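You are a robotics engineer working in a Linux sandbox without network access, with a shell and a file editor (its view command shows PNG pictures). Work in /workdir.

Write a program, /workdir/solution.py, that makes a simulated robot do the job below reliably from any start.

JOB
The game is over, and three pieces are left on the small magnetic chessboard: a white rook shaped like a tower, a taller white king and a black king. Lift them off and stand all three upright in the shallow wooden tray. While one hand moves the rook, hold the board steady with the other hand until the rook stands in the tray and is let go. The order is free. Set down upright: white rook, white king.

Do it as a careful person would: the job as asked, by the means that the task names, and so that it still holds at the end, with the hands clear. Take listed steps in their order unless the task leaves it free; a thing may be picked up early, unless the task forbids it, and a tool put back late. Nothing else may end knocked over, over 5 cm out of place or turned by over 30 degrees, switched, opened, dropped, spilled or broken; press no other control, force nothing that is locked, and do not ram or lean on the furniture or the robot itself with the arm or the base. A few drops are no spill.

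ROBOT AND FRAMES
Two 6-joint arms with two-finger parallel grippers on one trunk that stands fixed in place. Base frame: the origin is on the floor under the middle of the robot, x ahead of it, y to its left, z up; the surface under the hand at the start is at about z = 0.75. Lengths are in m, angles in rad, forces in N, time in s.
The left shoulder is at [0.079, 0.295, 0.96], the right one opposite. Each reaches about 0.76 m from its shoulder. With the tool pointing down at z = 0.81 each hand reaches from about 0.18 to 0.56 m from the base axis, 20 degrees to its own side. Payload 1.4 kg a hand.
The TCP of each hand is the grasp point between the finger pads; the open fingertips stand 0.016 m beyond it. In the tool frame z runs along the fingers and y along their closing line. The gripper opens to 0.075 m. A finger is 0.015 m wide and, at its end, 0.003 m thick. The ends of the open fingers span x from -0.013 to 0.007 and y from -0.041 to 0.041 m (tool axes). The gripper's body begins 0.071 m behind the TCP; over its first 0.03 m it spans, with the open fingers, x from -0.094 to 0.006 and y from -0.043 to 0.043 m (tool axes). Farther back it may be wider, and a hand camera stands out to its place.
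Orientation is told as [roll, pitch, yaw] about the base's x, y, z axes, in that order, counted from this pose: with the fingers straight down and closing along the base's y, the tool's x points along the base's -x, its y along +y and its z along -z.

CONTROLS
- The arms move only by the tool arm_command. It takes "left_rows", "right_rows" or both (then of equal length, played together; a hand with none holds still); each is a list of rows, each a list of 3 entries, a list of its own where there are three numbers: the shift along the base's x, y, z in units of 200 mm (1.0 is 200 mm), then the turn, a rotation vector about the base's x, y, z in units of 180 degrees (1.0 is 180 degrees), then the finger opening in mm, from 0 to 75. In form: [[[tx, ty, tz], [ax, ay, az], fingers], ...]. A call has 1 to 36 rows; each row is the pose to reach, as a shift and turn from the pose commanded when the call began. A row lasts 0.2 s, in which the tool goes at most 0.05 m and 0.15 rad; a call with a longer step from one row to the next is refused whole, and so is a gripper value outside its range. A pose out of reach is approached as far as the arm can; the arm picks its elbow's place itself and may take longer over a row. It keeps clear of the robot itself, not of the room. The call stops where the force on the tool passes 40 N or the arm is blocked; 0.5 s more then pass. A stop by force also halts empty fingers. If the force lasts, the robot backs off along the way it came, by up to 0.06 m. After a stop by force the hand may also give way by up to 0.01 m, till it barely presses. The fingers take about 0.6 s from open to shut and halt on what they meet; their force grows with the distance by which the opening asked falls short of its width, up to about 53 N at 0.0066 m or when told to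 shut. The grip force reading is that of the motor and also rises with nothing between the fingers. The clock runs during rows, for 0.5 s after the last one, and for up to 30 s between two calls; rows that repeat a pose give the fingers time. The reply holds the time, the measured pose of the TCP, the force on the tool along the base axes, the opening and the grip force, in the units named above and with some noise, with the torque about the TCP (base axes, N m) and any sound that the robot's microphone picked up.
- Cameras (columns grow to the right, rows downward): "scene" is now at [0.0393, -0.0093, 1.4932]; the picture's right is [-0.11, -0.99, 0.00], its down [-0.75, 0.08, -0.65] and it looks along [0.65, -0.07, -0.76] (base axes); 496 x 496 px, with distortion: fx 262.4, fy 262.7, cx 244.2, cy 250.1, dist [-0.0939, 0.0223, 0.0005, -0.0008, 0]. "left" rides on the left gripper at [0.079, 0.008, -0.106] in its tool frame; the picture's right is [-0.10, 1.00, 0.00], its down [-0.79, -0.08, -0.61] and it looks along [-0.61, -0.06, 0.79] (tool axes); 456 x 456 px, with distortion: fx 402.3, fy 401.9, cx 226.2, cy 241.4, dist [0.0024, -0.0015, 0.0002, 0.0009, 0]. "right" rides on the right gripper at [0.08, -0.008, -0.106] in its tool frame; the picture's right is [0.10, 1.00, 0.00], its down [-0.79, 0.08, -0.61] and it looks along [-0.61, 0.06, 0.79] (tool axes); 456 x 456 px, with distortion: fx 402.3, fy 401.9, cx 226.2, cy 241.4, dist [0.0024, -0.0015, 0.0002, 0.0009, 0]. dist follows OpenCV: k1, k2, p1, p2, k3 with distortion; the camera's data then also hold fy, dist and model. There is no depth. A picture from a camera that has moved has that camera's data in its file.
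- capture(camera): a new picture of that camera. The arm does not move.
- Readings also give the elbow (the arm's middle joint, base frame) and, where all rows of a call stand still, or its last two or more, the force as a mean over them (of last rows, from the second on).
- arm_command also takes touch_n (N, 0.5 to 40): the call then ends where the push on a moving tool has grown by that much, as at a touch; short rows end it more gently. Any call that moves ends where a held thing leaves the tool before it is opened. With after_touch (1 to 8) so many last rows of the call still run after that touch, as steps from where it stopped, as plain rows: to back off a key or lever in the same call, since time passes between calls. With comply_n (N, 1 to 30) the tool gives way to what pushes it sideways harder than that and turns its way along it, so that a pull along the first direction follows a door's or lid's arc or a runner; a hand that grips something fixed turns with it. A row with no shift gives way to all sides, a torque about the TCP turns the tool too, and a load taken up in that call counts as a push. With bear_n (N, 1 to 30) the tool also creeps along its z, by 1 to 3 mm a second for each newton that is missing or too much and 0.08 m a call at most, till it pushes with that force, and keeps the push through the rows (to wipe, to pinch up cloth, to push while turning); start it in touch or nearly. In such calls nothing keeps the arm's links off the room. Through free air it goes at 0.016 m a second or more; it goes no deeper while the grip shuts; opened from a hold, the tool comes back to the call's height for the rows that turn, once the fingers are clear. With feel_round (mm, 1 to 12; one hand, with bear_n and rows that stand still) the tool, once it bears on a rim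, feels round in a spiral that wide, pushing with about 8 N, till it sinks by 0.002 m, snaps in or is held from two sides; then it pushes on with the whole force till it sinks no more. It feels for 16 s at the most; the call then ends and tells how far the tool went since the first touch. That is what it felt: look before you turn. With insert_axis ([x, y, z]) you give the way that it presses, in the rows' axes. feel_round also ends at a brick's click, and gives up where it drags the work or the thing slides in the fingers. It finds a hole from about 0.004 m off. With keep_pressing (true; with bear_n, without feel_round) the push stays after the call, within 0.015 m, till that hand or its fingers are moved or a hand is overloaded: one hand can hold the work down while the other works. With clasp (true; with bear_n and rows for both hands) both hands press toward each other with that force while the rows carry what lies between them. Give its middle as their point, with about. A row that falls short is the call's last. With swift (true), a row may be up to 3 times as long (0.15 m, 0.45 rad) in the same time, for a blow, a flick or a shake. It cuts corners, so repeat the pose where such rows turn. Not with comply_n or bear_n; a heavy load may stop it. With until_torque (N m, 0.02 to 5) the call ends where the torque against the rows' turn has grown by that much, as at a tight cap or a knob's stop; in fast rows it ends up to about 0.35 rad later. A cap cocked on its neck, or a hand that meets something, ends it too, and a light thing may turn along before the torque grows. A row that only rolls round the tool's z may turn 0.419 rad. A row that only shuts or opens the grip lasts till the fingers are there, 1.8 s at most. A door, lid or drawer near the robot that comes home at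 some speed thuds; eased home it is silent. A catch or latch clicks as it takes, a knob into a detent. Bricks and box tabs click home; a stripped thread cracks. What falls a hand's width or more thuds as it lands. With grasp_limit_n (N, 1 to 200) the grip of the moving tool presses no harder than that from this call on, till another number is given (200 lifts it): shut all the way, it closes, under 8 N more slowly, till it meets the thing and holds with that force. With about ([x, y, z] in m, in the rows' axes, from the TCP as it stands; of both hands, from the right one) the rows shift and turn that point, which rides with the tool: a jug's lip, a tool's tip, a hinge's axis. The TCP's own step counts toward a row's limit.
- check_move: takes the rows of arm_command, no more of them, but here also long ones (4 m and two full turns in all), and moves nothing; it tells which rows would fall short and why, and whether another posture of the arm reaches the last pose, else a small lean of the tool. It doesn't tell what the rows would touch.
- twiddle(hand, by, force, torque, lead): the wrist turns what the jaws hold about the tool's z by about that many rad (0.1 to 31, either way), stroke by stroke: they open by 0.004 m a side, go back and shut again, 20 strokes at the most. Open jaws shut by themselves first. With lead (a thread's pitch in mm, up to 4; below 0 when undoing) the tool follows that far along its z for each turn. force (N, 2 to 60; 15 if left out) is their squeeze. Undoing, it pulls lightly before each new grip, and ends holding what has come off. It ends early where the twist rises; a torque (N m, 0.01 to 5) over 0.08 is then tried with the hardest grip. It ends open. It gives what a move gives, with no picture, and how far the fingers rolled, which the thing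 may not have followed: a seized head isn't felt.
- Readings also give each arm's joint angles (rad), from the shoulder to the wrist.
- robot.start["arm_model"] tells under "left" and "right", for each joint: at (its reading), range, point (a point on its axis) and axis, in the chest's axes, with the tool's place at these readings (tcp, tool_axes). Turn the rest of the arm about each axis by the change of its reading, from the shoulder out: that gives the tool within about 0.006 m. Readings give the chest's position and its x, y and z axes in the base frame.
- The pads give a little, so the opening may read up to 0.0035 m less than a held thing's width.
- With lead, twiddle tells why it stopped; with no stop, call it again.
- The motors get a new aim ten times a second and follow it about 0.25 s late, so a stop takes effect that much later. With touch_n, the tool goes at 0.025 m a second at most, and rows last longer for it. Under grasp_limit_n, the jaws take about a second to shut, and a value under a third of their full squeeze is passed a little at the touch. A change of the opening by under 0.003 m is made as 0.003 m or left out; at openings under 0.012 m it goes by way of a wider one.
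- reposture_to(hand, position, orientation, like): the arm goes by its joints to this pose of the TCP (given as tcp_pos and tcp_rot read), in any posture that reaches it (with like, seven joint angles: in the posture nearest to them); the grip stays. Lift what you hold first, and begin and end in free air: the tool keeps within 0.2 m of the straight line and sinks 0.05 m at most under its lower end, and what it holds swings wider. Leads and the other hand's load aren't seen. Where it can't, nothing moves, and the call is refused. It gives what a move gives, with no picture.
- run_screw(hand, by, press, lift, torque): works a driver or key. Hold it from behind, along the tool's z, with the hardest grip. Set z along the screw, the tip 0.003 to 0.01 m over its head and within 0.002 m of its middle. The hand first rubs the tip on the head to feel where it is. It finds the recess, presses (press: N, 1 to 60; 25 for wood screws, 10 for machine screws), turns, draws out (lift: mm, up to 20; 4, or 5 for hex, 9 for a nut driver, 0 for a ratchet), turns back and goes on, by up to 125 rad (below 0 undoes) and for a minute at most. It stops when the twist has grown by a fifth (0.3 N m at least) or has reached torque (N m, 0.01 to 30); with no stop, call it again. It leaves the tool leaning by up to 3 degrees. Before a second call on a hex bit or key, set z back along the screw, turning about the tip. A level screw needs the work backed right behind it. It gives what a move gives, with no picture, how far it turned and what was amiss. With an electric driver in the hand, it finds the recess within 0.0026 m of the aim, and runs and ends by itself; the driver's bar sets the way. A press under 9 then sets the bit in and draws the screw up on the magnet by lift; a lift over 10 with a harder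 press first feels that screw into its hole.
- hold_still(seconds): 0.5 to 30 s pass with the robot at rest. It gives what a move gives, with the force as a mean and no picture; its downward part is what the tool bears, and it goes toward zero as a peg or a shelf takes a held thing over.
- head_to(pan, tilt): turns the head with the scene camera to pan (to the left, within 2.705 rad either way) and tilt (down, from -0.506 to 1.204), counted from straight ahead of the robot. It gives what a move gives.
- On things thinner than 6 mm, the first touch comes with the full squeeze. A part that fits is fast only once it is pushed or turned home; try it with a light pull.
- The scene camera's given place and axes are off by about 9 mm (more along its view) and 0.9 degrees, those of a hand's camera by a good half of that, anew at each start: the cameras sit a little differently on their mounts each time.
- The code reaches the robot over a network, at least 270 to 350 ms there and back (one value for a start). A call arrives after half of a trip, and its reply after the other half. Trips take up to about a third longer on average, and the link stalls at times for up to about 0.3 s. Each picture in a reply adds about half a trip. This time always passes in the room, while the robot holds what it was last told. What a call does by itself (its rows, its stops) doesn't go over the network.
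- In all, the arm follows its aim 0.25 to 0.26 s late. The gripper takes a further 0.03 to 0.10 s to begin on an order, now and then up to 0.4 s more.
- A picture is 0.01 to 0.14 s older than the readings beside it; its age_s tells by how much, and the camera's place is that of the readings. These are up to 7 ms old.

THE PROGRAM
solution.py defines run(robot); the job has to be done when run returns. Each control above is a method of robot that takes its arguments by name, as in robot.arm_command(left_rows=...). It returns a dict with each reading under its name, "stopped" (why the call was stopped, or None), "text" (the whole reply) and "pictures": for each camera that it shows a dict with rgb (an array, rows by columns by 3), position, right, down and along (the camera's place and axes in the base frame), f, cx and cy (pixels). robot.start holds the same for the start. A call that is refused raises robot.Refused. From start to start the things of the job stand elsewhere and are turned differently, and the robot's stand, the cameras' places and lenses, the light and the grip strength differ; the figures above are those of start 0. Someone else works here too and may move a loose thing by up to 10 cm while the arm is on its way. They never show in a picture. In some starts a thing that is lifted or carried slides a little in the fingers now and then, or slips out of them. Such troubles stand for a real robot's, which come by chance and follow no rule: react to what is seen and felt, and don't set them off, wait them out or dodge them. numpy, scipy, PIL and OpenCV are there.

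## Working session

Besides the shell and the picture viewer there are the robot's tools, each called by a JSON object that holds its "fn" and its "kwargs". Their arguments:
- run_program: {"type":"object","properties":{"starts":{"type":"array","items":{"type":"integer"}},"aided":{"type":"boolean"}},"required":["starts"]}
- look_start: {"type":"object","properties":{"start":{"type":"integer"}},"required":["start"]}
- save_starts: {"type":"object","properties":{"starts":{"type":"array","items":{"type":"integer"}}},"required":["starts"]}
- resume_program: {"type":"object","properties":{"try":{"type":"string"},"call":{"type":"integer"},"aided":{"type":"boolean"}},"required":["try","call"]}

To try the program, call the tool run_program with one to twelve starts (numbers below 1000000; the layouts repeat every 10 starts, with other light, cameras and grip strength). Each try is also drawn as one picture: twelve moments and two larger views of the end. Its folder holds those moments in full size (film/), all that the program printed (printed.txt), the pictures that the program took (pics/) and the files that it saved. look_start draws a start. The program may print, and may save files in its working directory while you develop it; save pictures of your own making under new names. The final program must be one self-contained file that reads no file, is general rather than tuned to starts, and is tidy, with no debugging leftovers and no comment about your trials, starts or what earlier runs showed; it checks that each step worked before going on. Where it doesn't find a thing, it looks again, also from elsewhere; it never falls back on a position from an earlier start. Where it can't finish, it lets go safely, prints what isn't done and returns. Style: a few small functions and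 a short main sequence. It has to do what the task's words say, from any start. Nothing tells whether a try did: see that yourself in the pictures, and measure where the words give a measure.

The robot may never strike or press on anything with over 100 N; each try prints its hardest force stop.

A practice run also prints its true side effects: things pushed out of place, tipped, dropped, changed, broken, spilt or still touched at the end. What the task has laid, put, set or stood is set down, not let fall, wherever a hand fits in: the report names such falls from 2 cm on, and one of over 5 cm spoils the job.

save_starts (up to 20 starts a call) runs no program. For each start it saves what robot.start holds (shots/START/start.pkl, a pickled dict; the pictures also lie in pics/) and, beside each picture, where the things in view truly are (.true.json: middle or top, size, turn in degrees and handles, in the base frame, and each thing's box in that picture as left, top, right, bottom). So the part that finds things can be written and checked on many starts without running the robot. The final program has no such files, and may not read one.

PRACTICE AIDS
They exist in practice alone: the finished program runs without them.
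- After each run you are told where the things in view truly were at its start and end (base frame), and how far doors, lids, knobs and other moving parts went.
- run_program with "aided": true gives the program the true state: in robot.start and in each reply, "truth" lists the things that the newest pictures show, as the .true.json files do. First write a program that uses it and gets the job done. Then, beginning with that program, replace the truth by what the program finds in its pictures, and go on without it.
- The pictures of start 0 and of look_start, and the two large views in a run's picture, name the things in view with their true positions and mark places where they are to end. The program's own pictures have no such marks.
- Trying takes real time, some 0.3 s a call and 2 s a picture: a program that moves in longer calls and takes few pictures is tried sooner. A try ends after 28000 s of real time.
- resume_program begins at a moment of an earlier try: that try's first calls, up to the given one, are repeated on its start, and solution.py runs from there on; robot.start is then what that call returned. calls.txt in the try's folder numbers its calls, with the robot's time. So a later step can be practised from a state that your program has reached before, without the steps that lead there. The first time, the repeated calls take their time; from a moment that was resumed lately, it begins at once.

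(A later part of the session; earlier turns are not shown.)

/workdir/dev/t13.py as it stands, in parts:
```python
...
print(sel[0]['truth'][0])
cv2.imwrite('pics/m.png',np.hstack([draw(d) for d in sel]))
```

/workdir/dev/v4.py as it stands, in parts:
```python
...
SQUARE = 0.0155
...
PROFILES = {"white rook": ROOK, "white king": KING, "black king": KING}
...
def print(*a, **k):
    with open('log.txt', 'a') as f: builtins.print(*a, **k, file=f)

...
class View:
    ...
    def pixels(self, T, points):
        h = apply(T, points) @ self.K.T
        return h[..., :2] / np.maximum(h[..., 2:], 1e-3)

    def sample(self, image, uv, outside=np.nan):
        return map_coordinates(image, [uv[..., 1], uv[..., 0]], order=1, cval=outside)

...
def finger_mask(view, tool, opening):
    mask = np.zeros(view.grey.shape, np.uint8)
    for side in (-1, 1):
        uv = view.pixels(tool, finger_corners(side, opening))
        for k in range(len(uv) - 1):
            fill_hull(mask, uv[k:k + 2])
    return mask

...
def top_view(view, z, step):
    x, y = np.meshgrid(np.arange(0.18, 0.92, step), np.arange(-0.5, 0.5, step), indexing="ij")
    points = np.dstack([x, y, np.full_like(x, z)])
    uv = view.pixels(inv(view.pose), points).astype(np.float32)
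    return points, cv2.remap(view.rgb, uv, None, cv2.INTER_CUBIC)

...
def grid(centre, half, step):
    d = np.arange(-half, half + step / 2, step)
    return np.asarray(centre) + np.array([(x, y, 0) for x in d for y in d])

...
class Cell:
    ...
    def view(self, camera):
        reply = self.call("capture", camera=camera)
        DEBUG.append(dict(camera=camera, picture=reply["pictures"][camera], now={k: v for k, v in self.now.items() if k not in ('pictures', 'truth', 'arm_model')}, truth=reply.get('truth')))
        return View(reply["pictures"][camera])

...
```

```bash
cd /workdir && python3 -c "
import pickle
D=pickle.load(open('runs/012_start1/debug.pkl','rb'))
for i,d in enumerate(D): print(i,d['camera'],d.get('tag'),d['now']['time_s'], d['picture'].get('age_s'))
print(D[5]['truth'])
print(D[5]['picture'].keys())
print(D[5]['now'])
"
```

```text
0 scene None 7.9 0.044
1 left  7.9 0.051
2 left  15.4 0.039
3 left survey 15.4 0.044
4 right  22.1 0.043
5 right  28.8 0.022
6 right survey 28.8 0.031
7 left hover hold 40.0 0.038
8 left held 48.2 0.046
9 right hover white rook 53.4 0.045
10 right hover white rook 56.0 0.038
11 right hover white rook 58.8 0.026
12 right grasp white rook 66.6 0.036
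13 right gripped white rook 70.1 0.027
14 right lifted white rook 73.8 0.038
15 right over tray white rook 80.6 0.048
16 right near tray white rook 84.1 0.034
17 right down white rook 87.7 0.049
18 right released white rook 89.8 0.047
19 right clear white rook 93.7 0.029
20 left held end 93.7 0.033
21 left hover black king 117.3 0.027
22 left hover black king 120.0 0.047
23 left hover black king 122.8 0.042
24 left grasp black king 130.6 0.039
25 left gripped black king 133.6 0.051
26 left lifted black king 137.3 0.039
27 left over tray black king 144.3 0.039
28 left near tray black king 147.6 0.042
29 left down black king 151.6 0.048
30 left released black king 153.8 0.036
31 left clear black king 157.6 0.031
32 left hover white king 163.2 0.05
33 left grasp white king 166.8 0.024
34 left gripped white king 169.6 0.035
35 left lifted white king 173.2 0.029
36 left over tray white king 181.2 0.05
37 left near tray white king 184.4 0.049
38 left down white king 188.2 0.051
39 left released white king 190.4 0.029
40 left clear white king 194.2 0.034
41 scene None 200.3 0.027
42 right check tray 205.3 0.039
[{'name': 'white rook', 'centre': [0.646, 0.096, 0.77], 'size': [0.012, 0.012, 0.018], 'yaw': -98.0, 'tilt': 0, 'foot_top_z': [0.761, 0.779]}, {'name': 'folding chessboard', 'centre': [0.666, 0.15, 0.755], 'size': [0.139, 0.067, 0.011], 'yaw': -90.0, 'tilt': 0, 'foot_top_z': [0.75, 0.761]}, {'name': 'piece tray', 'top': [0.478, -0.063, 0.754], 'size': [0.102, 0.057], 'yaw': -158.0}, {'name': 'black king', 'centre': [0.692, 0.096, 0.773], 'size': [0.012, 0.012, 0.024], 'yaw': -90.0, 'tilt': 0, 'foot_top_z': [0.761, 0.785]}, {'name': 'white king', 'centre': [0.692, 0.127, 0.773], 'size': [0.012, 0.012, 0.024], 'yaw': -90.0, 'tilt': 0, 'foot_top_z': [0.761, 0.785]}, {'name':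 'wooden piece tray', 'centre': [0.478, -0.063, 0.757], 'size': [0.11, 0.065, 0.014], 'yaw': -158.0, 'tilt': 0, 'foot_top_z': [0.75, 0.764]}, {'name': 'far chessboard half', 'centre': [0.735, 0.15, 0.758], 'moves': 'turns', 'axis': [0.0, 1.0, 0.0], 'pivot': [0.7, 0.15, 0.75], 'now': -0.0, 'shut_open': [180.0, 0.0]}, {'name': 'white serial lead', 'centre': [0.687, -0.128, 0.755], 'corners': [[0.732, -0.071, 0.766], [0.732, -0.071, 0.766], [0.662, -0.195, 0.755], [0.662, -0.195, 0.755]], 'top_z': 0.766}, {'name': 'grey serial plug', 'centre': [0.756, -0.048, 0.766], 'size': [0.032, 0.015, 0.066], 'yaw': -47.0, 'tilt': 90, 'foot_top_z': [0.75, 0.781]}, {'name': 'yellow gender changer', 'centre': [0.787, -0.02, 0.766], 'size': [0.032, 0.013, 0.012], 'yaw': -47.0, 'tilt': 90, 'foot_top_z': [0.751, 0.781]}, {'name': 'thin wire offcut', 'centre': [0.79, 0.064, 0.75], 'corners': [[0.826, 0.087, 0.75], [0.802, 0.089, 0.75], [0.779, 0.035, 0.75], [0.786, 0.018, 0.75]], 'top_z': 0.75}, {'name': 'beige serial lead', 'centre': [0.758, -0.084, 0.754], 'corners': [[0.788, 0.008, 0.761], [0.753, -0.007, 0.755], [0.772, -0.195, 0.76], [0.772, -0.195, 0.76]], 'top_z': 0.761}, {'name': 'round power plug', 'centre': [0.829, 0.046, 0.814], 'size': [0.009, 0.009, 0.033], 'yaw': -90.0, 'tilt': 90, 'foot_top_z': [0.809, 0.819]}, {'name': 'beige serial plug', 'centre': [0.811, 0.008, 0.761], 'size': [0.032, 0.015, 0.046], 'yaw': -90.0, 'tilt': 90, 'foot_top_z': [0.753, 0.769]}, {'name': 'green wire', 'centre': [0.854, -0.018, 0.807], 'corners': [[0.89, 0.009, 0.816], [0.885, 0.014, 0.834], [0.844, -0.064, 0.762], [0.844, -0.064, 0.762]], 'top_z': 0.835}, {'name': 'relay board', 'centre': [0.823, -0.058, 0.758], 'size': [0.032, 0.048, 0.017], 'yaw': -110.0, 'tilt': 0, 'foot_top_z': [0.75, 0.767]}]
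dict_keys(['position', 'right', 'down', 'along', 'f', 'cx', 'cy', 'fy', 'dist', 'model', 'age_s', 'rgb'])
{'stopped': None, 'text': "time_s: 28.8\nleft_tcp_pos: [0.3005, 0.2995, 0.9726]\nleft_tcp_rot: [-0.012, -0.038, 0.005]\nleft_contact_force: [-2.5, -0.5, -1.2]\nleft_moment: [-0.01, -0.02, 0.02]\nleft_opening: 0.0752\nleft_finger_force: 0.1\nleft_joint angles: [-0.007, 0.012, 0.0, 1.838, 1.255, 1.559, -0.002]\nleft_elbow: [0.083, 0.3, 1.224]\nright_tcp_pos: [0.5587, 0.0523, 0.8897]\nright_tcp_rot: [0.0, -0.674, 0.602]\nright_contact_force: [12.5, 9.3, 1.9]\nright_moment: [-0.06, 0.09, -0.01]\nright_opening: 0.0752\nright_finger_force: 0.0\nright_joint angles: [0.616, 1.007, 0.0, 0.789, 0.674, 1.581, 0.012]\nright_elbow: [0.2579, -0.159, 1.101]\nright joints allow a turn about the tool's z of: [2.094, -2.094]\nchest position: [-0.0001, 0.0, 0.9599]\nchest axes: [[1.0, 0.0, 0.0], [0.0, 1.0, 0.0], [0.0, 0.0, 1.0]]\nhead pan, tilt: [0.0, 0.979]", 'time_s': 28.8, 'left_tcp_pos': [0.3005, 0.2995, 0.9726], 'left_tcp_rot': [-0.012, -0.038, 0.005], 'left_contact_force': [-2.5, -0.5, -1.2], 'left_moment': [-0.01, -0.02, 0.02], 'left_opening': 0.0752, 'left_finger_force': 0.1, 'left_joint angles': [-0.007, 0.012, 0.0, 1.838, 1.255, 1.559, -0.002], 'left_elbow': [0.083, 0.3, 1.224], 'right_tcp_pos': [0.5587, 0.0523, 0.8897], 'right_tcp_rot': [0.0, -0.674, 0.602], 'right_contact_force': [12.5, 9.3, 1.9], 'right_moment': [-0.06, 0.09, -0.01], 'right_opening': 0.0752, 'right_finger_force': 0.0, 'right_joint angles': [0.616, 1.007, 0.0, 0.789, 0.674, 1.581, 0.012], 'right_elbow': [0.2579, -0.159, 1.101], "right joints allow a turn about the tool's z of": [2.094, -2.094], 'chest position': [-0.0001, 0.0, 0.9599], 'chest axes': [[1.0, 0.0, 0.0], [0.0, 1.0, 0.0], [0.0, 0.0, 1.0]], 'head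 pan, tilt': [0.0, 0.979]}
```

```bash
cd /workdir && cat > dev/data.py <<'E'
import pickle, glob, numpy as np, cv2
def runs(pat='runs/01[02]_*'):
    for r in sorted(glob.glob(pat)):
        yield r, pickle.load(open(r+'/debug.pkl','rb'))
def sheet(ims,out='pics/m.png',cols=4,size=400,labels=None,rot=False):
    o=[]
    for k,im in enumerate(ims):
        im=np.clip(im,0,255).astype(np.uint8)
        if im.ndim==2: im=np.dstack([im]*3)
        if rot: im=im[::-1,::-1]
        im=cv2.resize(np.ascontiguousarray(im[...,::-1]),(size,int(size*im.shape[0]/im.shape[1])),interpolation=cv2.INTER_CUBIC)
        if labels: cv2.putText(im,str(labels[k]),(4,14),0,.45,(0,255,255),1)
        o.append(im)
    while len(o)%cols: o.append(np.zeros_like(o[0]))
    cv2.imwrite(out,np.vstack([np.hstack(o[i:i+cols]) for i in range(0,len(o),cols)]))
def truth(d,name):
    for t in d.get('truth') or []:
        if t['name']==name: return t
E
python3 - <<'E'
import sys; sys.path.insert(0,'dev')
from data import *
D=pickle.load(open('runs/012_start1/debug.pkl','rb'))
idx=[6,8,11,12,13,14,15,16,17,18,19,31,33,35,40,42]
sheet([D[i]['picture']['rgb'] for i in idx],labels=[D[i].get('tag') for i in idx],rot=True)
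E
```

```text
(no output)
```

View /workdir/pics/m.png

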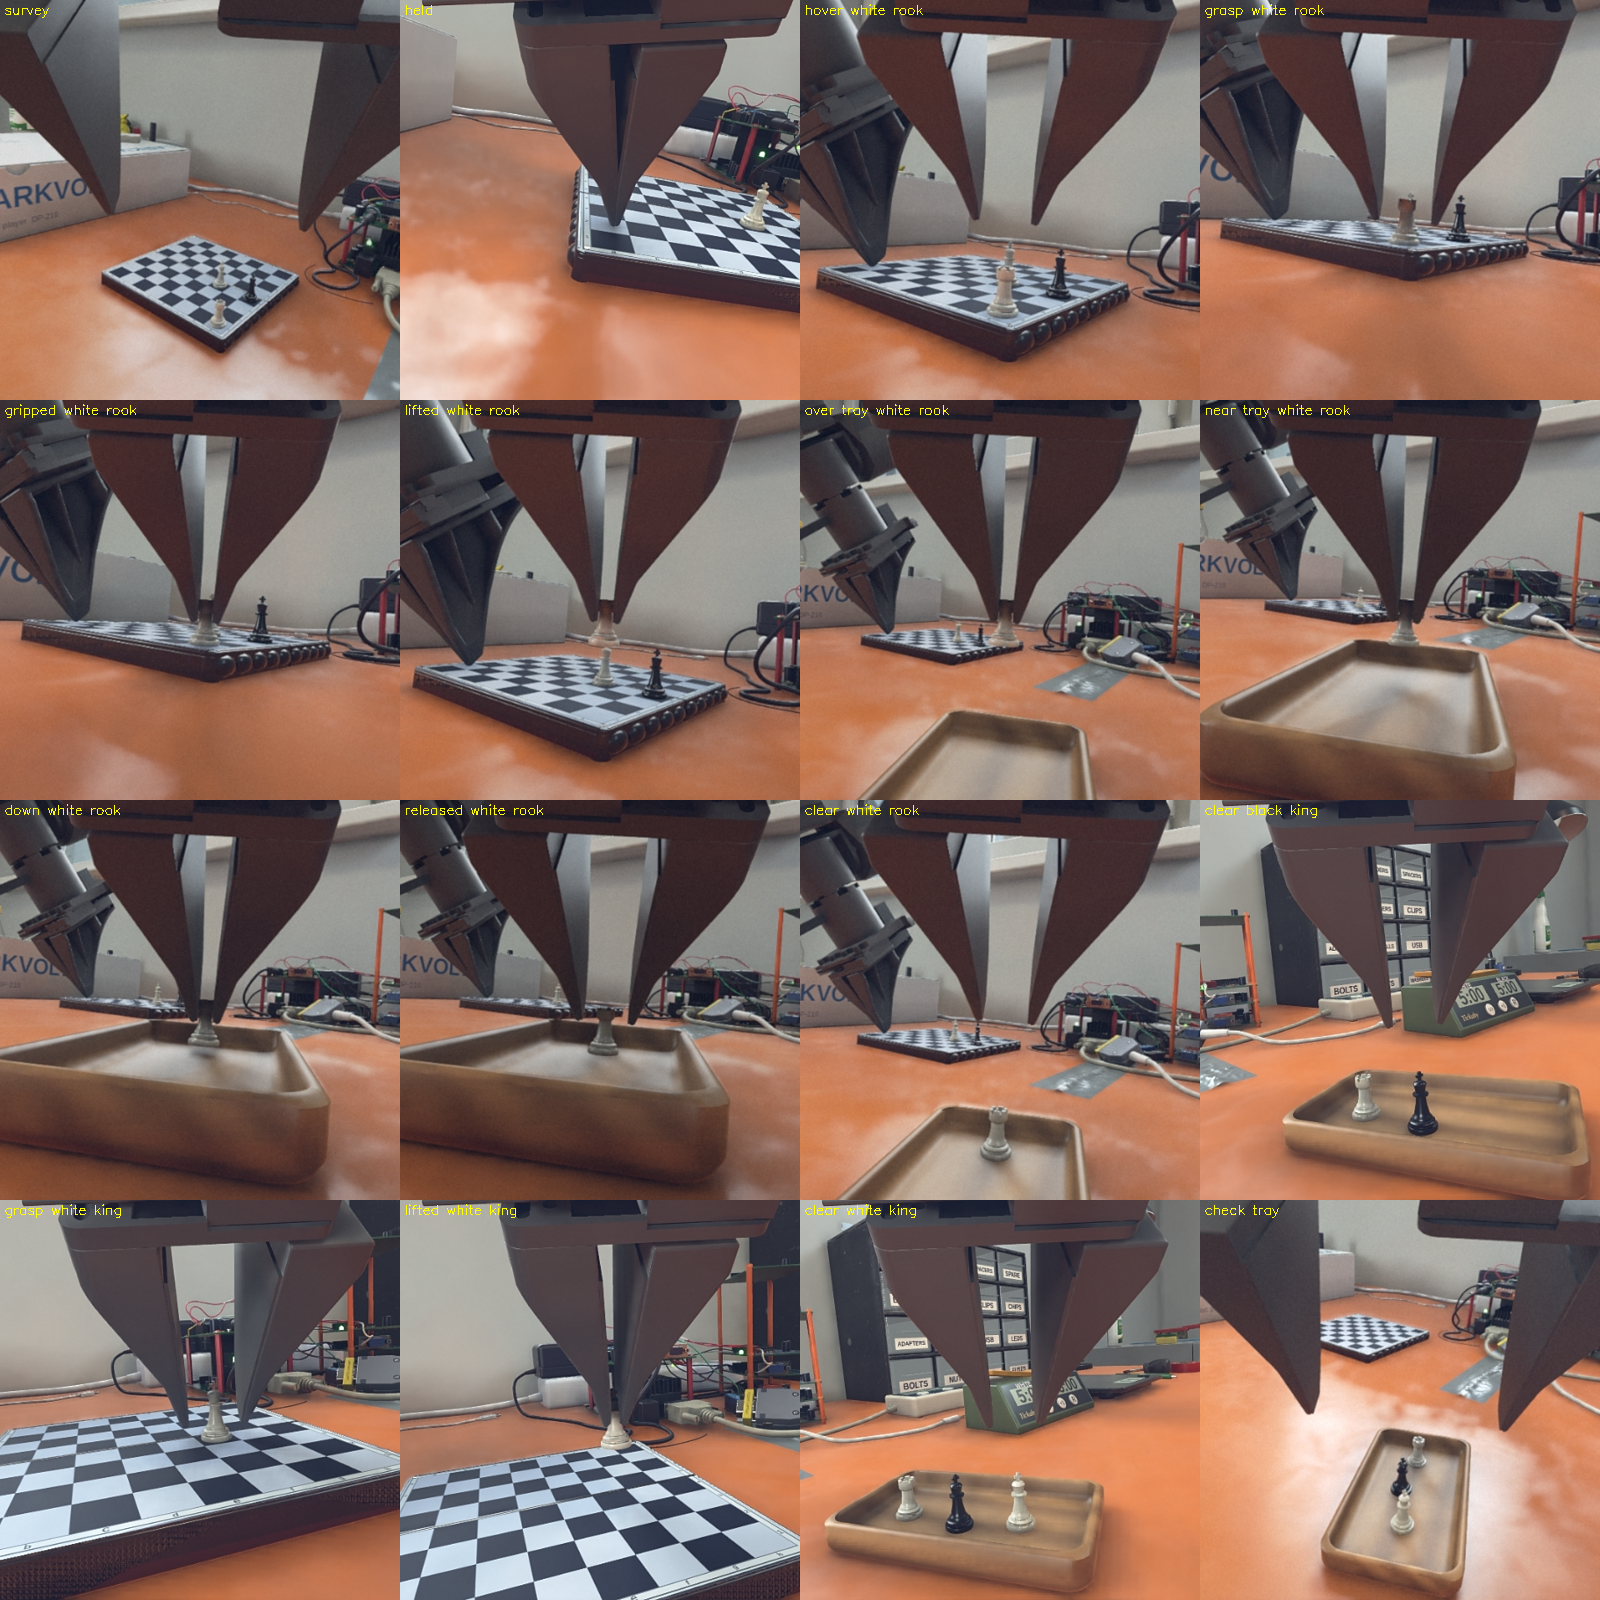

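```bash
cd /workdir && python3 - <<'E'
import sys; sys.path.insert(0,'dev')
from data import *
from v4 import View, SQUARE
D=pickle.load(open('runs/012_start8/debug.pkl','rb'))
def draw(d):
    v=View(d['picture']); im=v.rgb.astype(np.uint8).copy()
    im=cv2.resize(im,None,fx=1.5,fy=1.5)
    if 'board' in d:
        for k in range(9):
            for a,b in (((k-4,-4,0),(k-4,4,0)),((-4,k-4,0),(4,k-4,0))):
                p=v.pixels(d['board'],np.array([a,b])*SQUARE)*1.5
                cv2.line(im,tuple(p[0].astype(int)),tuple(p[1].astype(int)),(0,255,0),1)
    return im
sel=[d for d in D if d.get('tag') in ('held','hover white king')]
sheet([draw(d) for d in sel],cols=3,size=560,rot=True,labels=[d['tag'] for d in sel])
E
```

```text
(no output)
```

View /workdir/pics/m.png

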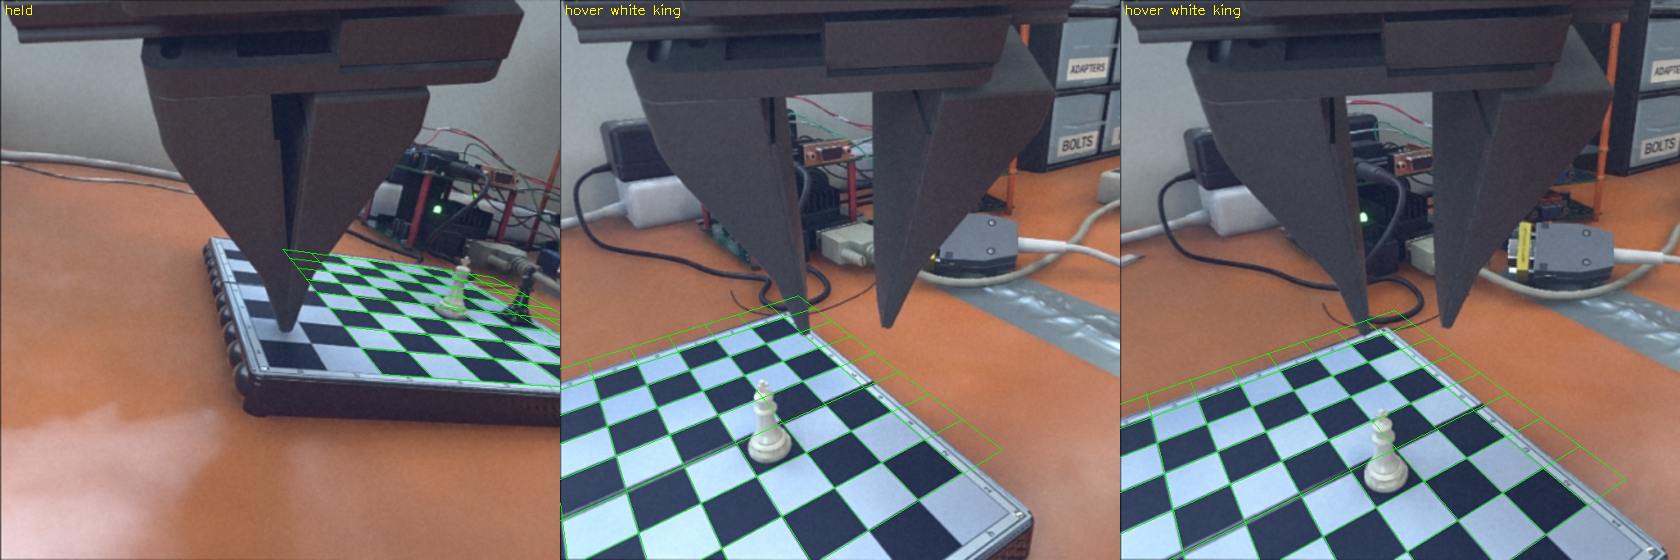

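```bash
cd /workdir && cat > dev/t16.py <<'E'
import sys; sys.path.insert(0,'dev')
from data import *
from v4 import *
import v4
print=__builtins__.print
def lattice(n):
    rank, file = np.indices((n, n))
    return np.dstack([rank - (n - 1) / 2, file - (n - 1) / 2, 0 * rank]) * SQUARE, 1 - 2 * ((rank + file) % 2)

def recount2(view, board):
    centres, light = lattice(14)
    spots = centres[:, :, None] + grid((0, 0, 0), 0.25 * SQUARE, 0.25 * SQUARE)
    uv = view.pixels(board, spots)
    rgb = np.stack([view.sample(np.where(view.hidden, np.nan, np.log(view.rgb[..., c] + 15)), uv) for c in range(3)], -1)
    own = [np.nanmedian(rgb[3:11, 3:11][light[3:11, 3:11] == s], axis=(0, 1)) for s in (1, -1)]
    off = rgb - np.where(light[..., None, None] > 0, *own)
    contrast = (own[0] - own[1]).mean()
    alike = (abs(off.mean(3)) < 0.4 * contrast) & (abs(off[..., 0] - off[..., 2]) < 0.25)
    vote = np.where(np.isfinite(off[..., 0]), alike - 0.6, 0).mean(2)
    scores = sorted([(vote[i:i + 8, j:j + 8].sum(), i - 3, j - 3) for i in range(7) for j in range(i % 2, 7, 2)], reverse=True)
    return scores, vote
if __name__=='__main__':
  out=[]
  for r,D in runs():
    for k,d in enumerate(D):
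        if 'board' in d:
            v=View(d['picture']); v.hidden=cv2.dilate(finger_mask(v,d['mount'],d['now'][d['camera']+'_opening']),np.ones((7,7)))>0
            s,vote=recount2(v,d['board'])
            out.append((s[0][0]-s[1][0],r,k,d['tag'],s[0],s[1]))
  out.sort()
  print(len(out))
  for o in out[:12]: print(np.round(o[0],2),o[1:4],np.round(o[4],1),np.round(o[5],1))
  print('shifted')
  for o in out:
    if o[4][1:]!=(0,0): print(np.round(o[0],2),o[1:4],np.round(o[4],1),np.round(o[5],1))
E
python3 dev/t16.py
```

```text
199
0.78 ('runs/010_start1', 15, 'grasp white rook') [-4.6  0.   0. ] [-5.4  0.  -2. ]
2.31 ('runs/010_start3', 24, 'grasp black king') [11.8  0.   0. ] [ 9.5 -2.   0. ]
2.47 ('runs/010_start3', 25, 'grasp black king') [11.7  0.   0. ] [ 9.3 -2.   0. ]
2.96 ('runs/010_start3', 26, 'gripped black king') [13.4  0.   0. ] [10.4 -2.   0. ]
3.29 ('runs/012_start1', 20, 'held end') [16.3  0.   0. ] [13.  0. -2.]
3.31 ('runs/010_start1', 9, 'held') [16.2  0.   0. ] [12.9  0.  -2. ]
3.33 ('runs/012_start1', 8, 'held') [16.  0.  0.] [12.6  0.  -2. ]
3.36 ('runs/012_start11', 18, 'held end') [16.5  0.   0. ] [13.1  0.  -2. ]
3.49 ('runs/012_start11', 8, 'held') [16.6  0.   0. ] [13.2  0.  -2. ]
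3.8 ('runs/010_start3', 23, 'grasp black king') [13.8  0.   0. ] [10. -2.  0.]
3.93 ('runs/010_start3', 41, 'gripped white king') [13.1  0.   0. ] [ 9.2 -2.   0. ]
3.96 ('runs/012_start13', 8, 'held') [16.8  0.   0. ] [12.9  0.  -2. ]
shifted
4.96 ('runs/012_start8', 30, 'hover white king') [14.8 -1.   1. ] [ 9.8 -2.   2. ]
5.02 ('runs/012_start9', 18, 'held end') [16.9  0.   2. ] [11.9  0.   0. ]
5.33 ('runs/012_start8', 31, 'hover white king') [14.9 -1.   1. ] [ 9.6 -3.   1. ]
5.4 ('runs/012_start8', 8, 'held') [16.6  0.   2. ] [11.2  0.   0. ]
5.56 ('runs/012_start8', 18, 'held end') [16.6  0.   2. ] [11.1  0.   0. ]
```

```bash
cd /workdir && cat > dev/t17.py <<'E'
import sys; sys.path.insert(0,'dev')
from data import *
from v4 import *
print=__builtins__.print
ims=[];lab=[]
for r,D in runs('runs/012*'):
    d=D[0]; v=View(d['picture'])
    pts,rgb=top_view(v,0.757,0.002)
    rgb=rgb[20:250,100:400][::-1,::-1]
    R,G,B=np.moveaxis(cv2.GaussianBlur(rgb,(0,0),0.7),2,0)
    hue=(G-B)/np.maximum(R-B,10)
    ims+= [rgb,hue*350]; lab+=[r[5:],'']
sheet(ims[:16],cols=4,size=400,labels=lab)
E
python3 dev/t17.py
```

```text
(no output)
```

View /workdir/pics/m.png

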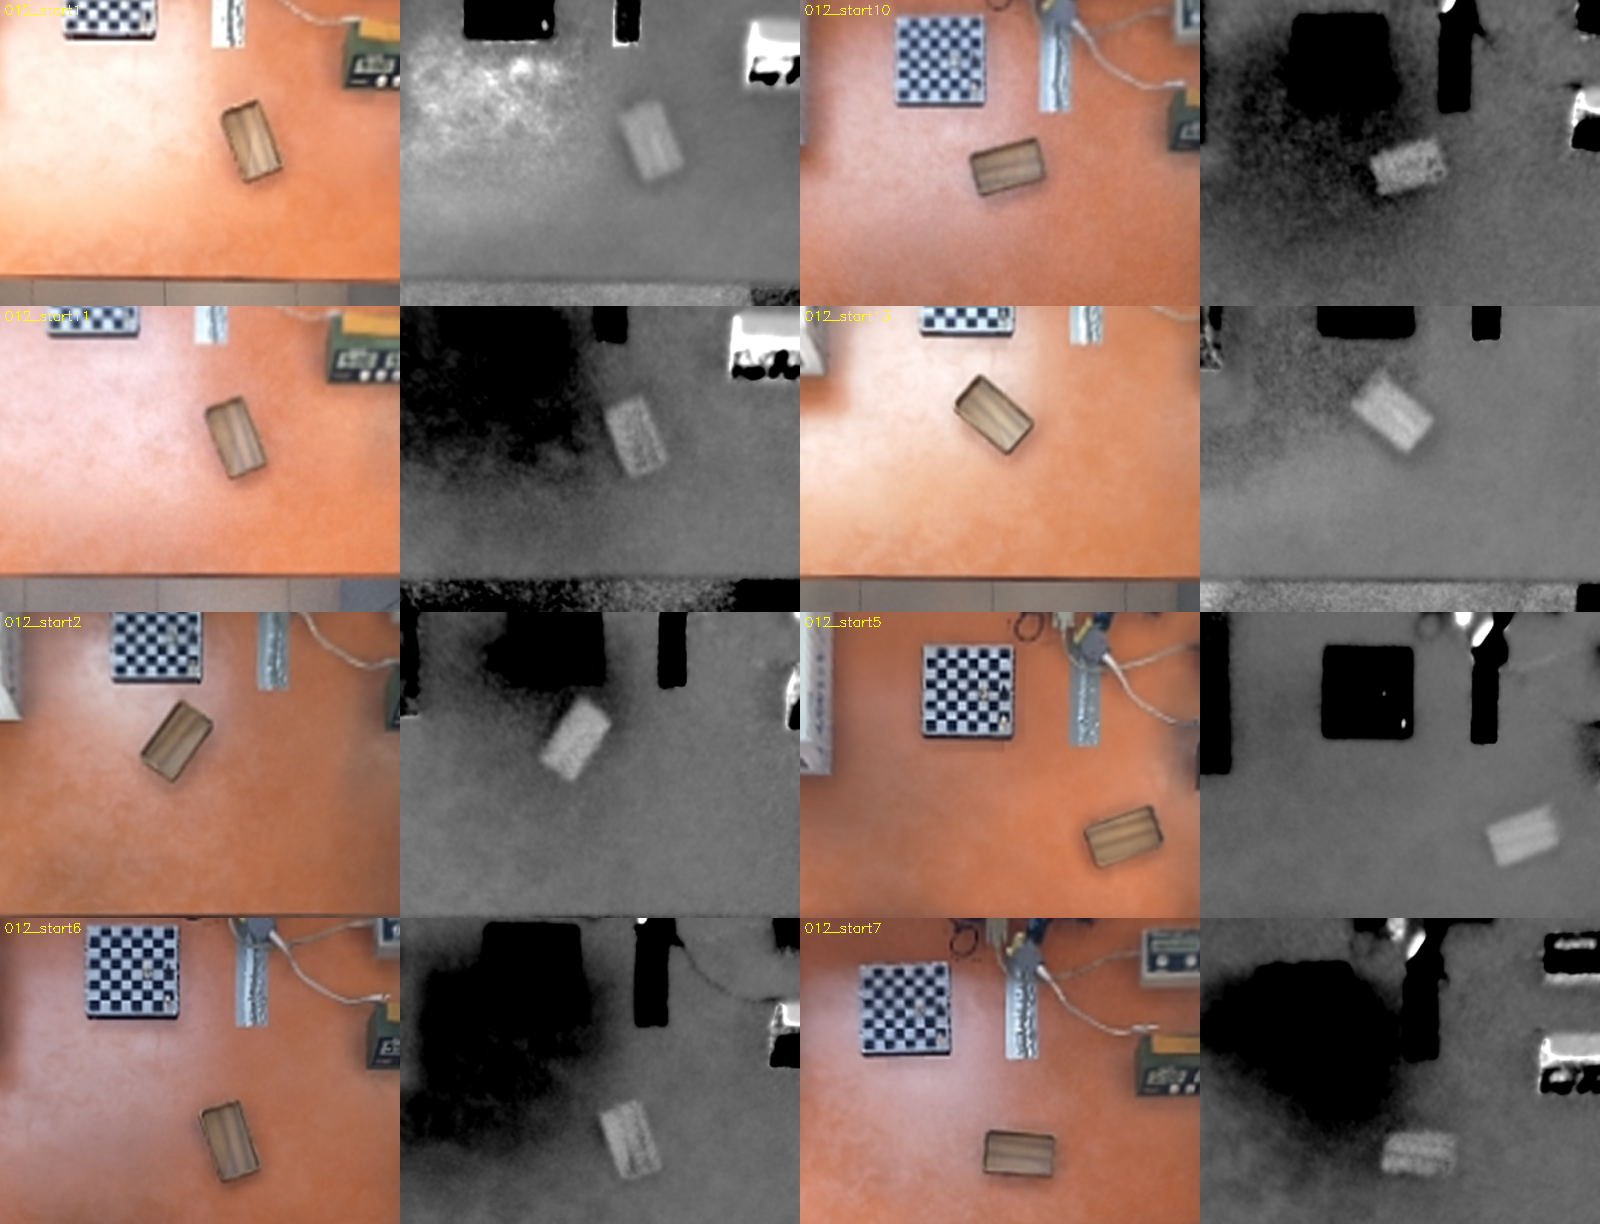

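```bash
cd /workdir && cat > dev/t18.py <<'E'
import sys; sys.path.insert(0,'dev')
from data import *
from v4 import *
print=__builtins__.print
ims=[];lab=[]
for r,D in runs('runs/012*'):
  for tag in ('check tray','over tray white king'):
    s=[d for d in D if d.get('tag')==tag]
    if not s: continue
    d=s[0]; v=View(d['picture'])
    R,G,B=np.moveaxis(cv2.GaussianBlur(v.rgb,(0,0),1.0),2,0)
    hue=(G-B)/np.maximum(R-B,10)
    ims+= [v.rgb,hue*350]; lab+=[r[5:],'']
sheet(ims[:36],cols=6,size=300,labels=lab,rot=True)
E
python3 dev/t18.py
```

```text
(no output)
```

View /workdir/pics/m.png

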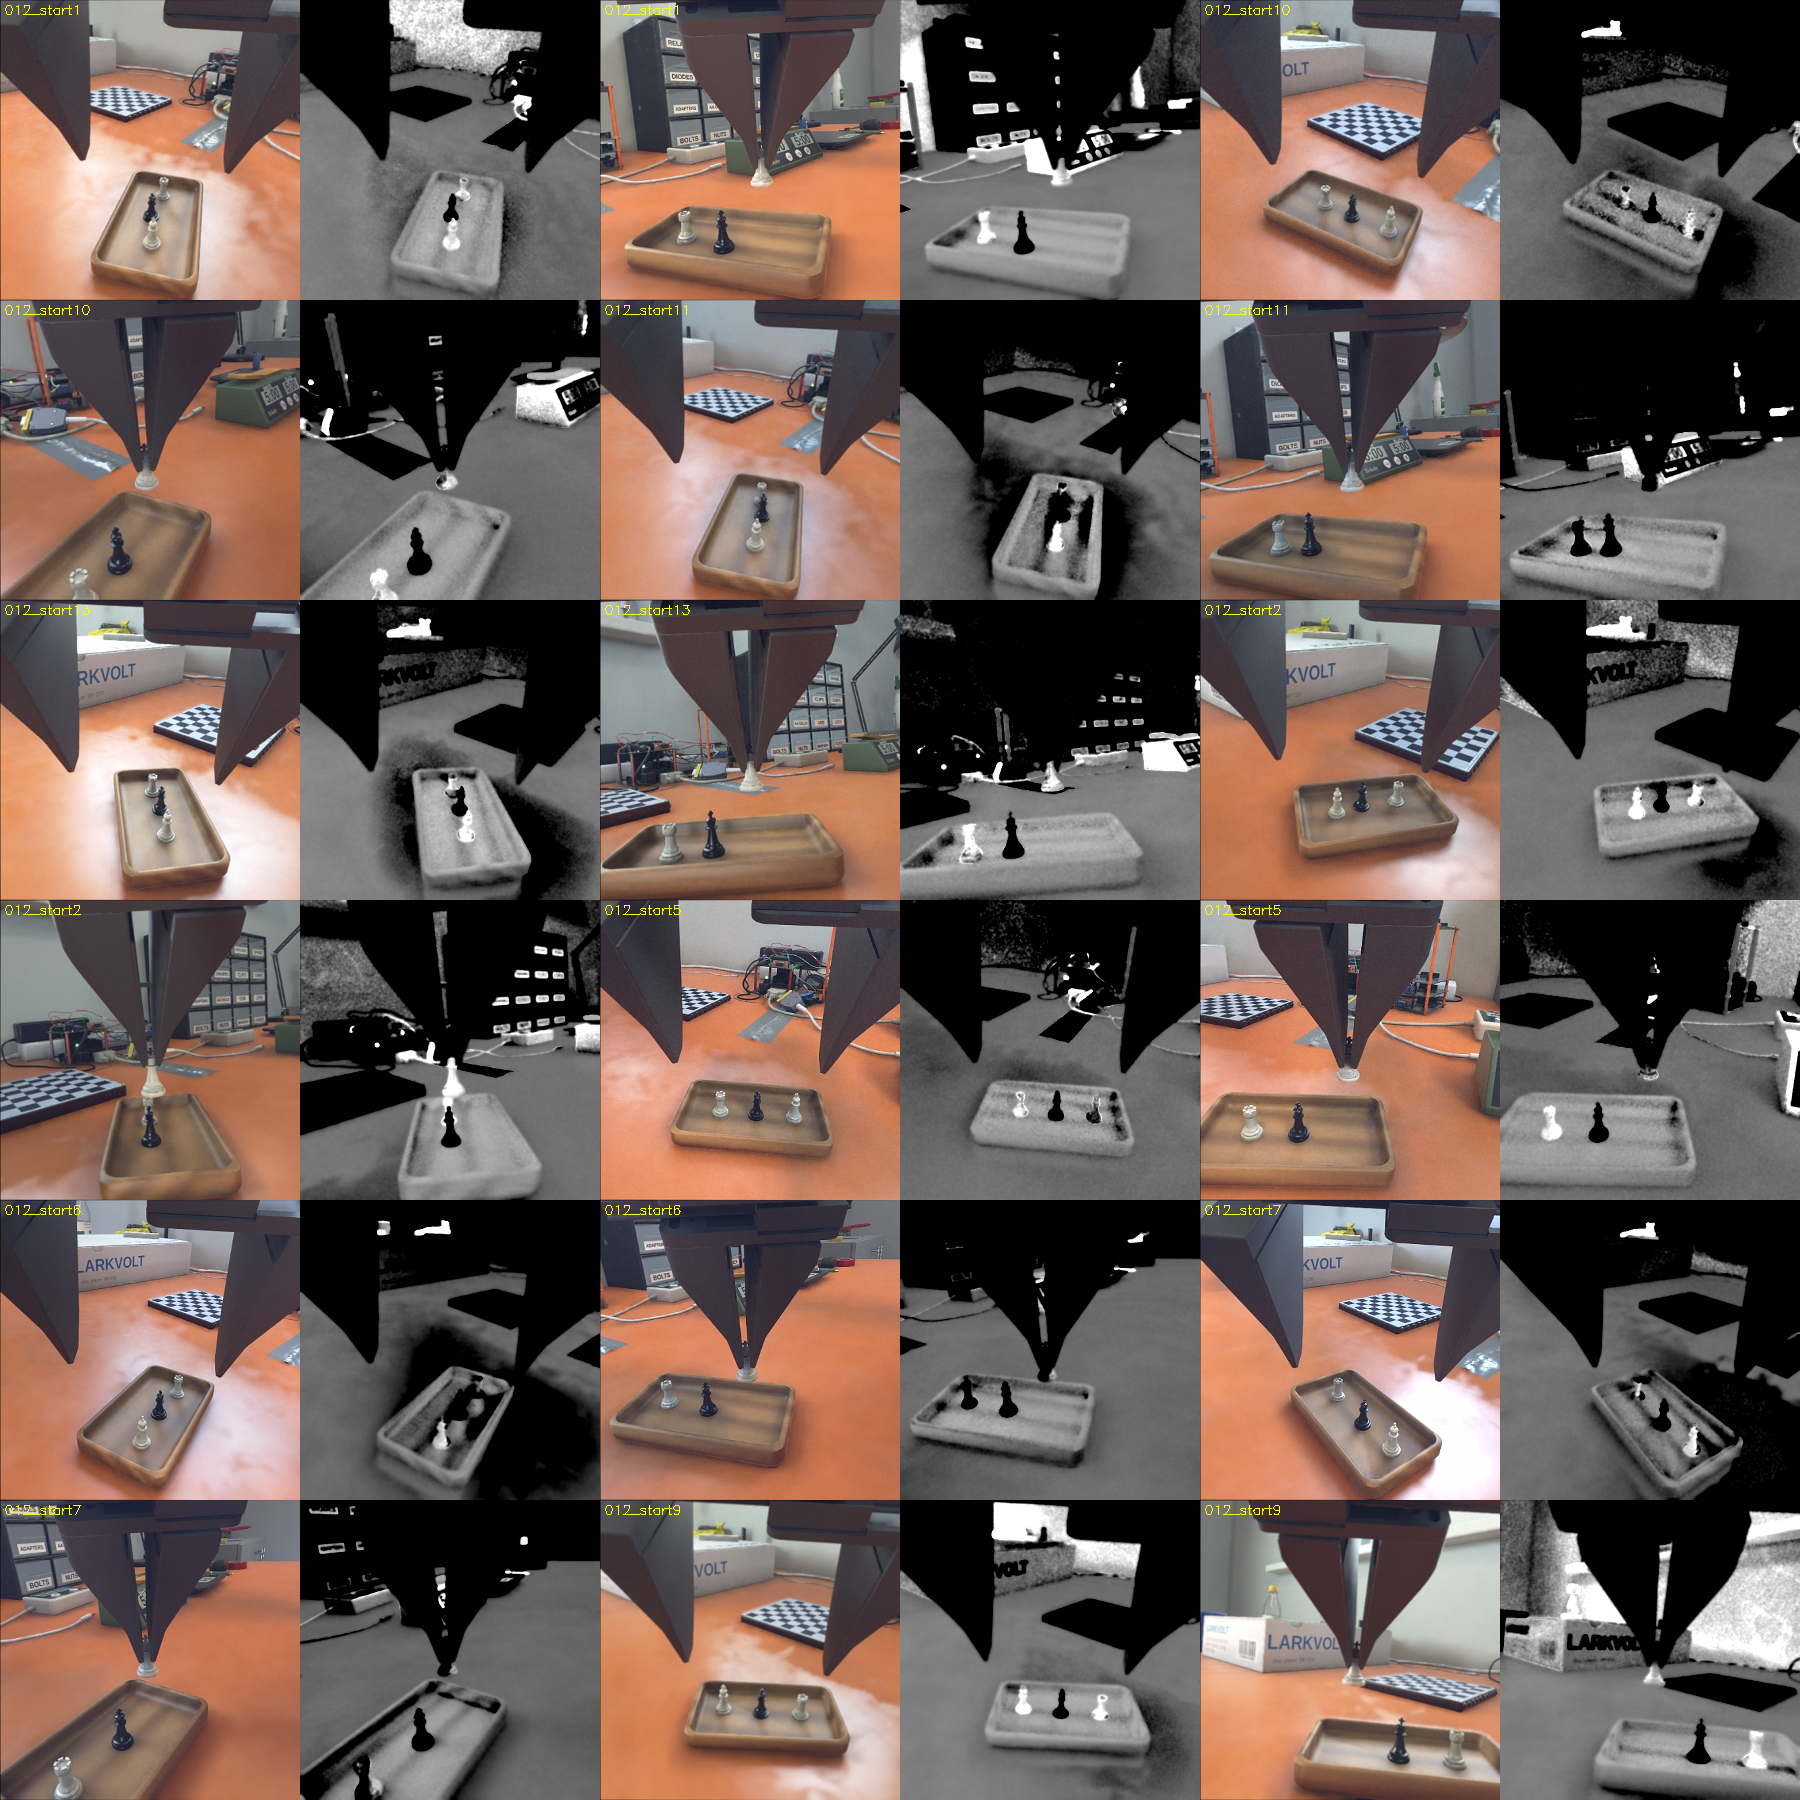

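```bash
cd /workdir && cat > dev/t19.py <<'E'
import sys; sys.path.insert(0,'dev')
from data import *
from v4 import *
print=__builtins__.print
for r,D in runs('runs/012*'):
  for name in PROFILES:
    g={d['tag'][:-len(name)-1]:d for d in D if d.get('tag','').endswith(name)}
    if 'clear' not in g: continue
    def foot(k):
        t=truth(g[k],name); return np.array([*t['centre'][:2],t['foot_top_z'][0]])*1000 if t else np.full(3,np.nan)
    def tilt(k):
        t=truth(g[k],name); return t['tilt'] if t else None
    z=lambda k:g[k]['pose'][2,3]*1000
    T=g['grasp']['pose']
    rel=[foot(k)[2]-z(k) for k in ('grasp','gripped','lifted','over tray','near tray','down')]
    print(r[9:],name[:1]+name[6],g['grasp']['camera'][0],'tilt',round(np.degrees(np.arccos(-T[2,2]))),'op',g['lifted']['now'][g['lifted']['camera']+'_opening']*1000,'foot-tcp',np.round(rel,0),'gap',foot('near tray')[2]-754,foot('down')[2]-754,'moved',np.round(z('near tray')-z('down'),1),'tilts',[tilt(k) for k in ('gripped','lifted','near tray','down','released')], 'slide',(foot('released')-foot('near tray'))[:2].round())
E
python3 dev/t19.py
```

```text
start1 wr r tilt 56 op 6.0 foot-tcp [-23. -23. -23. -21. -21. -21.] gap 14.0 3.0 moved 11.3 tilts [1, 1, 4, 3, 0] slide [7. 2.]
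start1 wk l tilt 45 op 3.6 foot-tcp [-22. -24. -24. -24. -24. -24.] gap 16.0 0.0 moved 16.2 tilts [1, 1, 1, 0, 0] slide [ 2. -3.]
start1 bk l tilt 47 op 3.6 foot-tcp [-17. -21. -22. -22. -22. -22.] gap 16.0 0.0 moved 15.6 tilts [1, 1, 0, 1, 0] slide [ 2. -1.]
start10 wr r tilt 32 op 6.1000000000000005 foot-tcp [-27. -28. -28. -28. -29. -28.] gap 14.0 0.0 moved 14.4 tilts [0, 1, 1, 1, 0] slide [4. 3.]
start10 wk l tilt 30 op 3.6 foot-tcp [-23. -24. -24. -28. -28. -27.] gap 12.0 0.0 moved 12.5 tilts [0, 0, 1, 3, 0] slide [ 4. -4.]
start10 bk l tilt 33 op 3.4 foot-tcp [-27. -28. -26. -27. -27. -27.] gap 14.0 0.0 moved 13.9 tilts [0, 1, 0, 1, 0] slide [ 5. -3.]
start11 wr r tilt 56 op 6.1000000000000005 foot-tcp [-24. -21. -21. -18. -18. -18.] gap 17.0 0.0 moved 16.7 tilts [0, 0, 4, 3, 0] slide [ 1. -1.]
start11 wk l tilt 46 op 3.7 foot-tcp [-20. -24. -24. -25. -25. -25.] gap 17.0 0.0 moved 17.3 tilts [1, 1, 1, 2, 0] slide [ 4. -2.]
start11 bk l tilt 46 op 3.7 foot-tcp [-16. -17. -18. -17. -17. -16.] gap 15.0 0.0 moved 15.8 tilts [1, 0, 1, 2, 0] slide [ 4. -2.]
start13 wr r tilt 47 op 6.2 foot-tcp [-21. -25. -26. -25. -25. -25.] gap 13.0 0.0 moved 13.6 tilts [0, 1, 1, 1, 0] slide [3. 2.]
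start13 wk l tilt 53 op 3.5 foot-tcp [-21. -21. -23. -24. -24. -24.] gap 15.0 0.0 moved 15.0 tilts [0, 0, 1, 0, 0] slide [-2.  2.]
start13 bk r tilt 55 op 3.5 foot-tcp [-19. -23. -23. -23. -24. -24.] gap 20.0 4.0 moved 15.8 tilts [1, 1, 3, 2, 0] slide [3. 3.]
start2 wr r tilt 42 op 6.3 foot-tcp [-22. -20. -20. -20. -19. -19.] gap 16.0 0.0 moved 16.0 tilts [1, 1, 1, 1, 0] slide [3. 2.]
start2 wk l tilt 45 op 3.6 foot-tcp [-26. -29. -29. -28. -28. -28.] gap 12.0 0.0 moved 12.5 tilts [0, 1, 1, 1, 0] slide [ 7. -6.]
start2 bk r tilt 49 op 3.6 foot-tcp [-21. -23. -24. -22. -23. -23.] gap 18.0 0.0 moved 17.8 tilts [1, 1, 0, 1, 0] slide [2. 1.]
start5 wr r tilt 30 op 5.8999999999999995 foot-tcp [-26. -26. -26. -25. -25. -24.] gap 12.0 0.0 moved 12.2 tilts [0, 0, 1, 1, 0] slide [7. 4.]
start5 wk r tilt 30 op 3.7 foot-tcp [-23. -24. -24. -21. -22. -21.] gap 13.0 0.0 moved 13.4 tilts [1, 1, 1, 1, 0] slide [8. 1.]
start5 bk r tilt 30 op 3.7 foot-tcp [-24. -24. -25. -23. -23. -22.] gap 13.0 0.0 moved 13.6 tilts [1, 1, 1, 1, 0] slide [6. 2.]
start6 wr r tilt 30 op 6.1000000000000005 foot-tcp [-23. -25. -26. -24. -24. -24.] gap 14.0 0.0 moved 14.7 tilts [2, 1, 1, 1, 0] slide [6. 4.]
start6 wk l tilt 30 op 3.6 foot-tcp [-24. -24. -24. -25. -25. -25.] gap 13.0 0.0 moved 13.5 tilts [0, 0, 0, 1, 0] slide [ 4. -8.]
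start6 bk l tilt 31 op 3.6 foot-tcp [-27. -29. -29. -29. -30. -29.] gap 12.0 0.0 moved 12.6 tilts [0, 0, 1, 1, 0] slide [ 4. -5.]
start7 wr r tilt 32 op 6.1000000000000005 foot-tcp [-24. -24. -24. -22. -22. -22.] gap 16.0 0.0 moved 15.9 tilts [0, 0, 0, 1, 0] slide [4. 2.]
start7 wk l tilt 30 op 3.5 foot-tcp [-24. -24. -24. -27. -28. -27.] gap 9.0 0.0 moved 10.3 tilts [0, 1, 1, 1, 0] slide [ 5. -7.]
start7 bk l tilt 30 op 3.5 foot-tcp [-25. -26. -26. -27. -27. -27.] gap 10.0 0.0 moved 10.1 tilts [0, 0, 1, 1, 0] slide [ 4. -7.]
start8 wr r tilt 30 op 6.2 foot-tcp [-24. -24. -24. -22. -23. -22.] gap 14.0 0.0 moved 14.6 tilts [0, 0, 1, 0, 0] slide [3. 2.]
start8 bk r tilt 30 op 3.9 foot-tcp [-25. -24. -24. -23. -23. -23.] gap 14.0 0.0 moved 13.9 tilts [0, 0, 0, 1, 0] slide [6. 5.]
start9 wr r tilt 38 op 6.0 foot-tcp [-23. -24. -24. -21. -22. -21.] gap 16.0 0.0 moved 16.3 tilts [1, 1, 1, 1, 0] slide [4. 3.]
start9 wk r tilt 50 op 3.5 foot-tcp [-21. -23. -23. -22. -22. -22.] gap 12.0 0.0 moved 12.5 tilts [1, 0, 1, 1, 0] slide [8. 6.]
start9 bk r tilt 47 op 3.7 foot-tcp [-24. -25. -25. -22. -23. -23.] gap 14.0 0.0 moved 14.3 tilts [0, 0, 1, 1, 0] slide [4. 3.]
```

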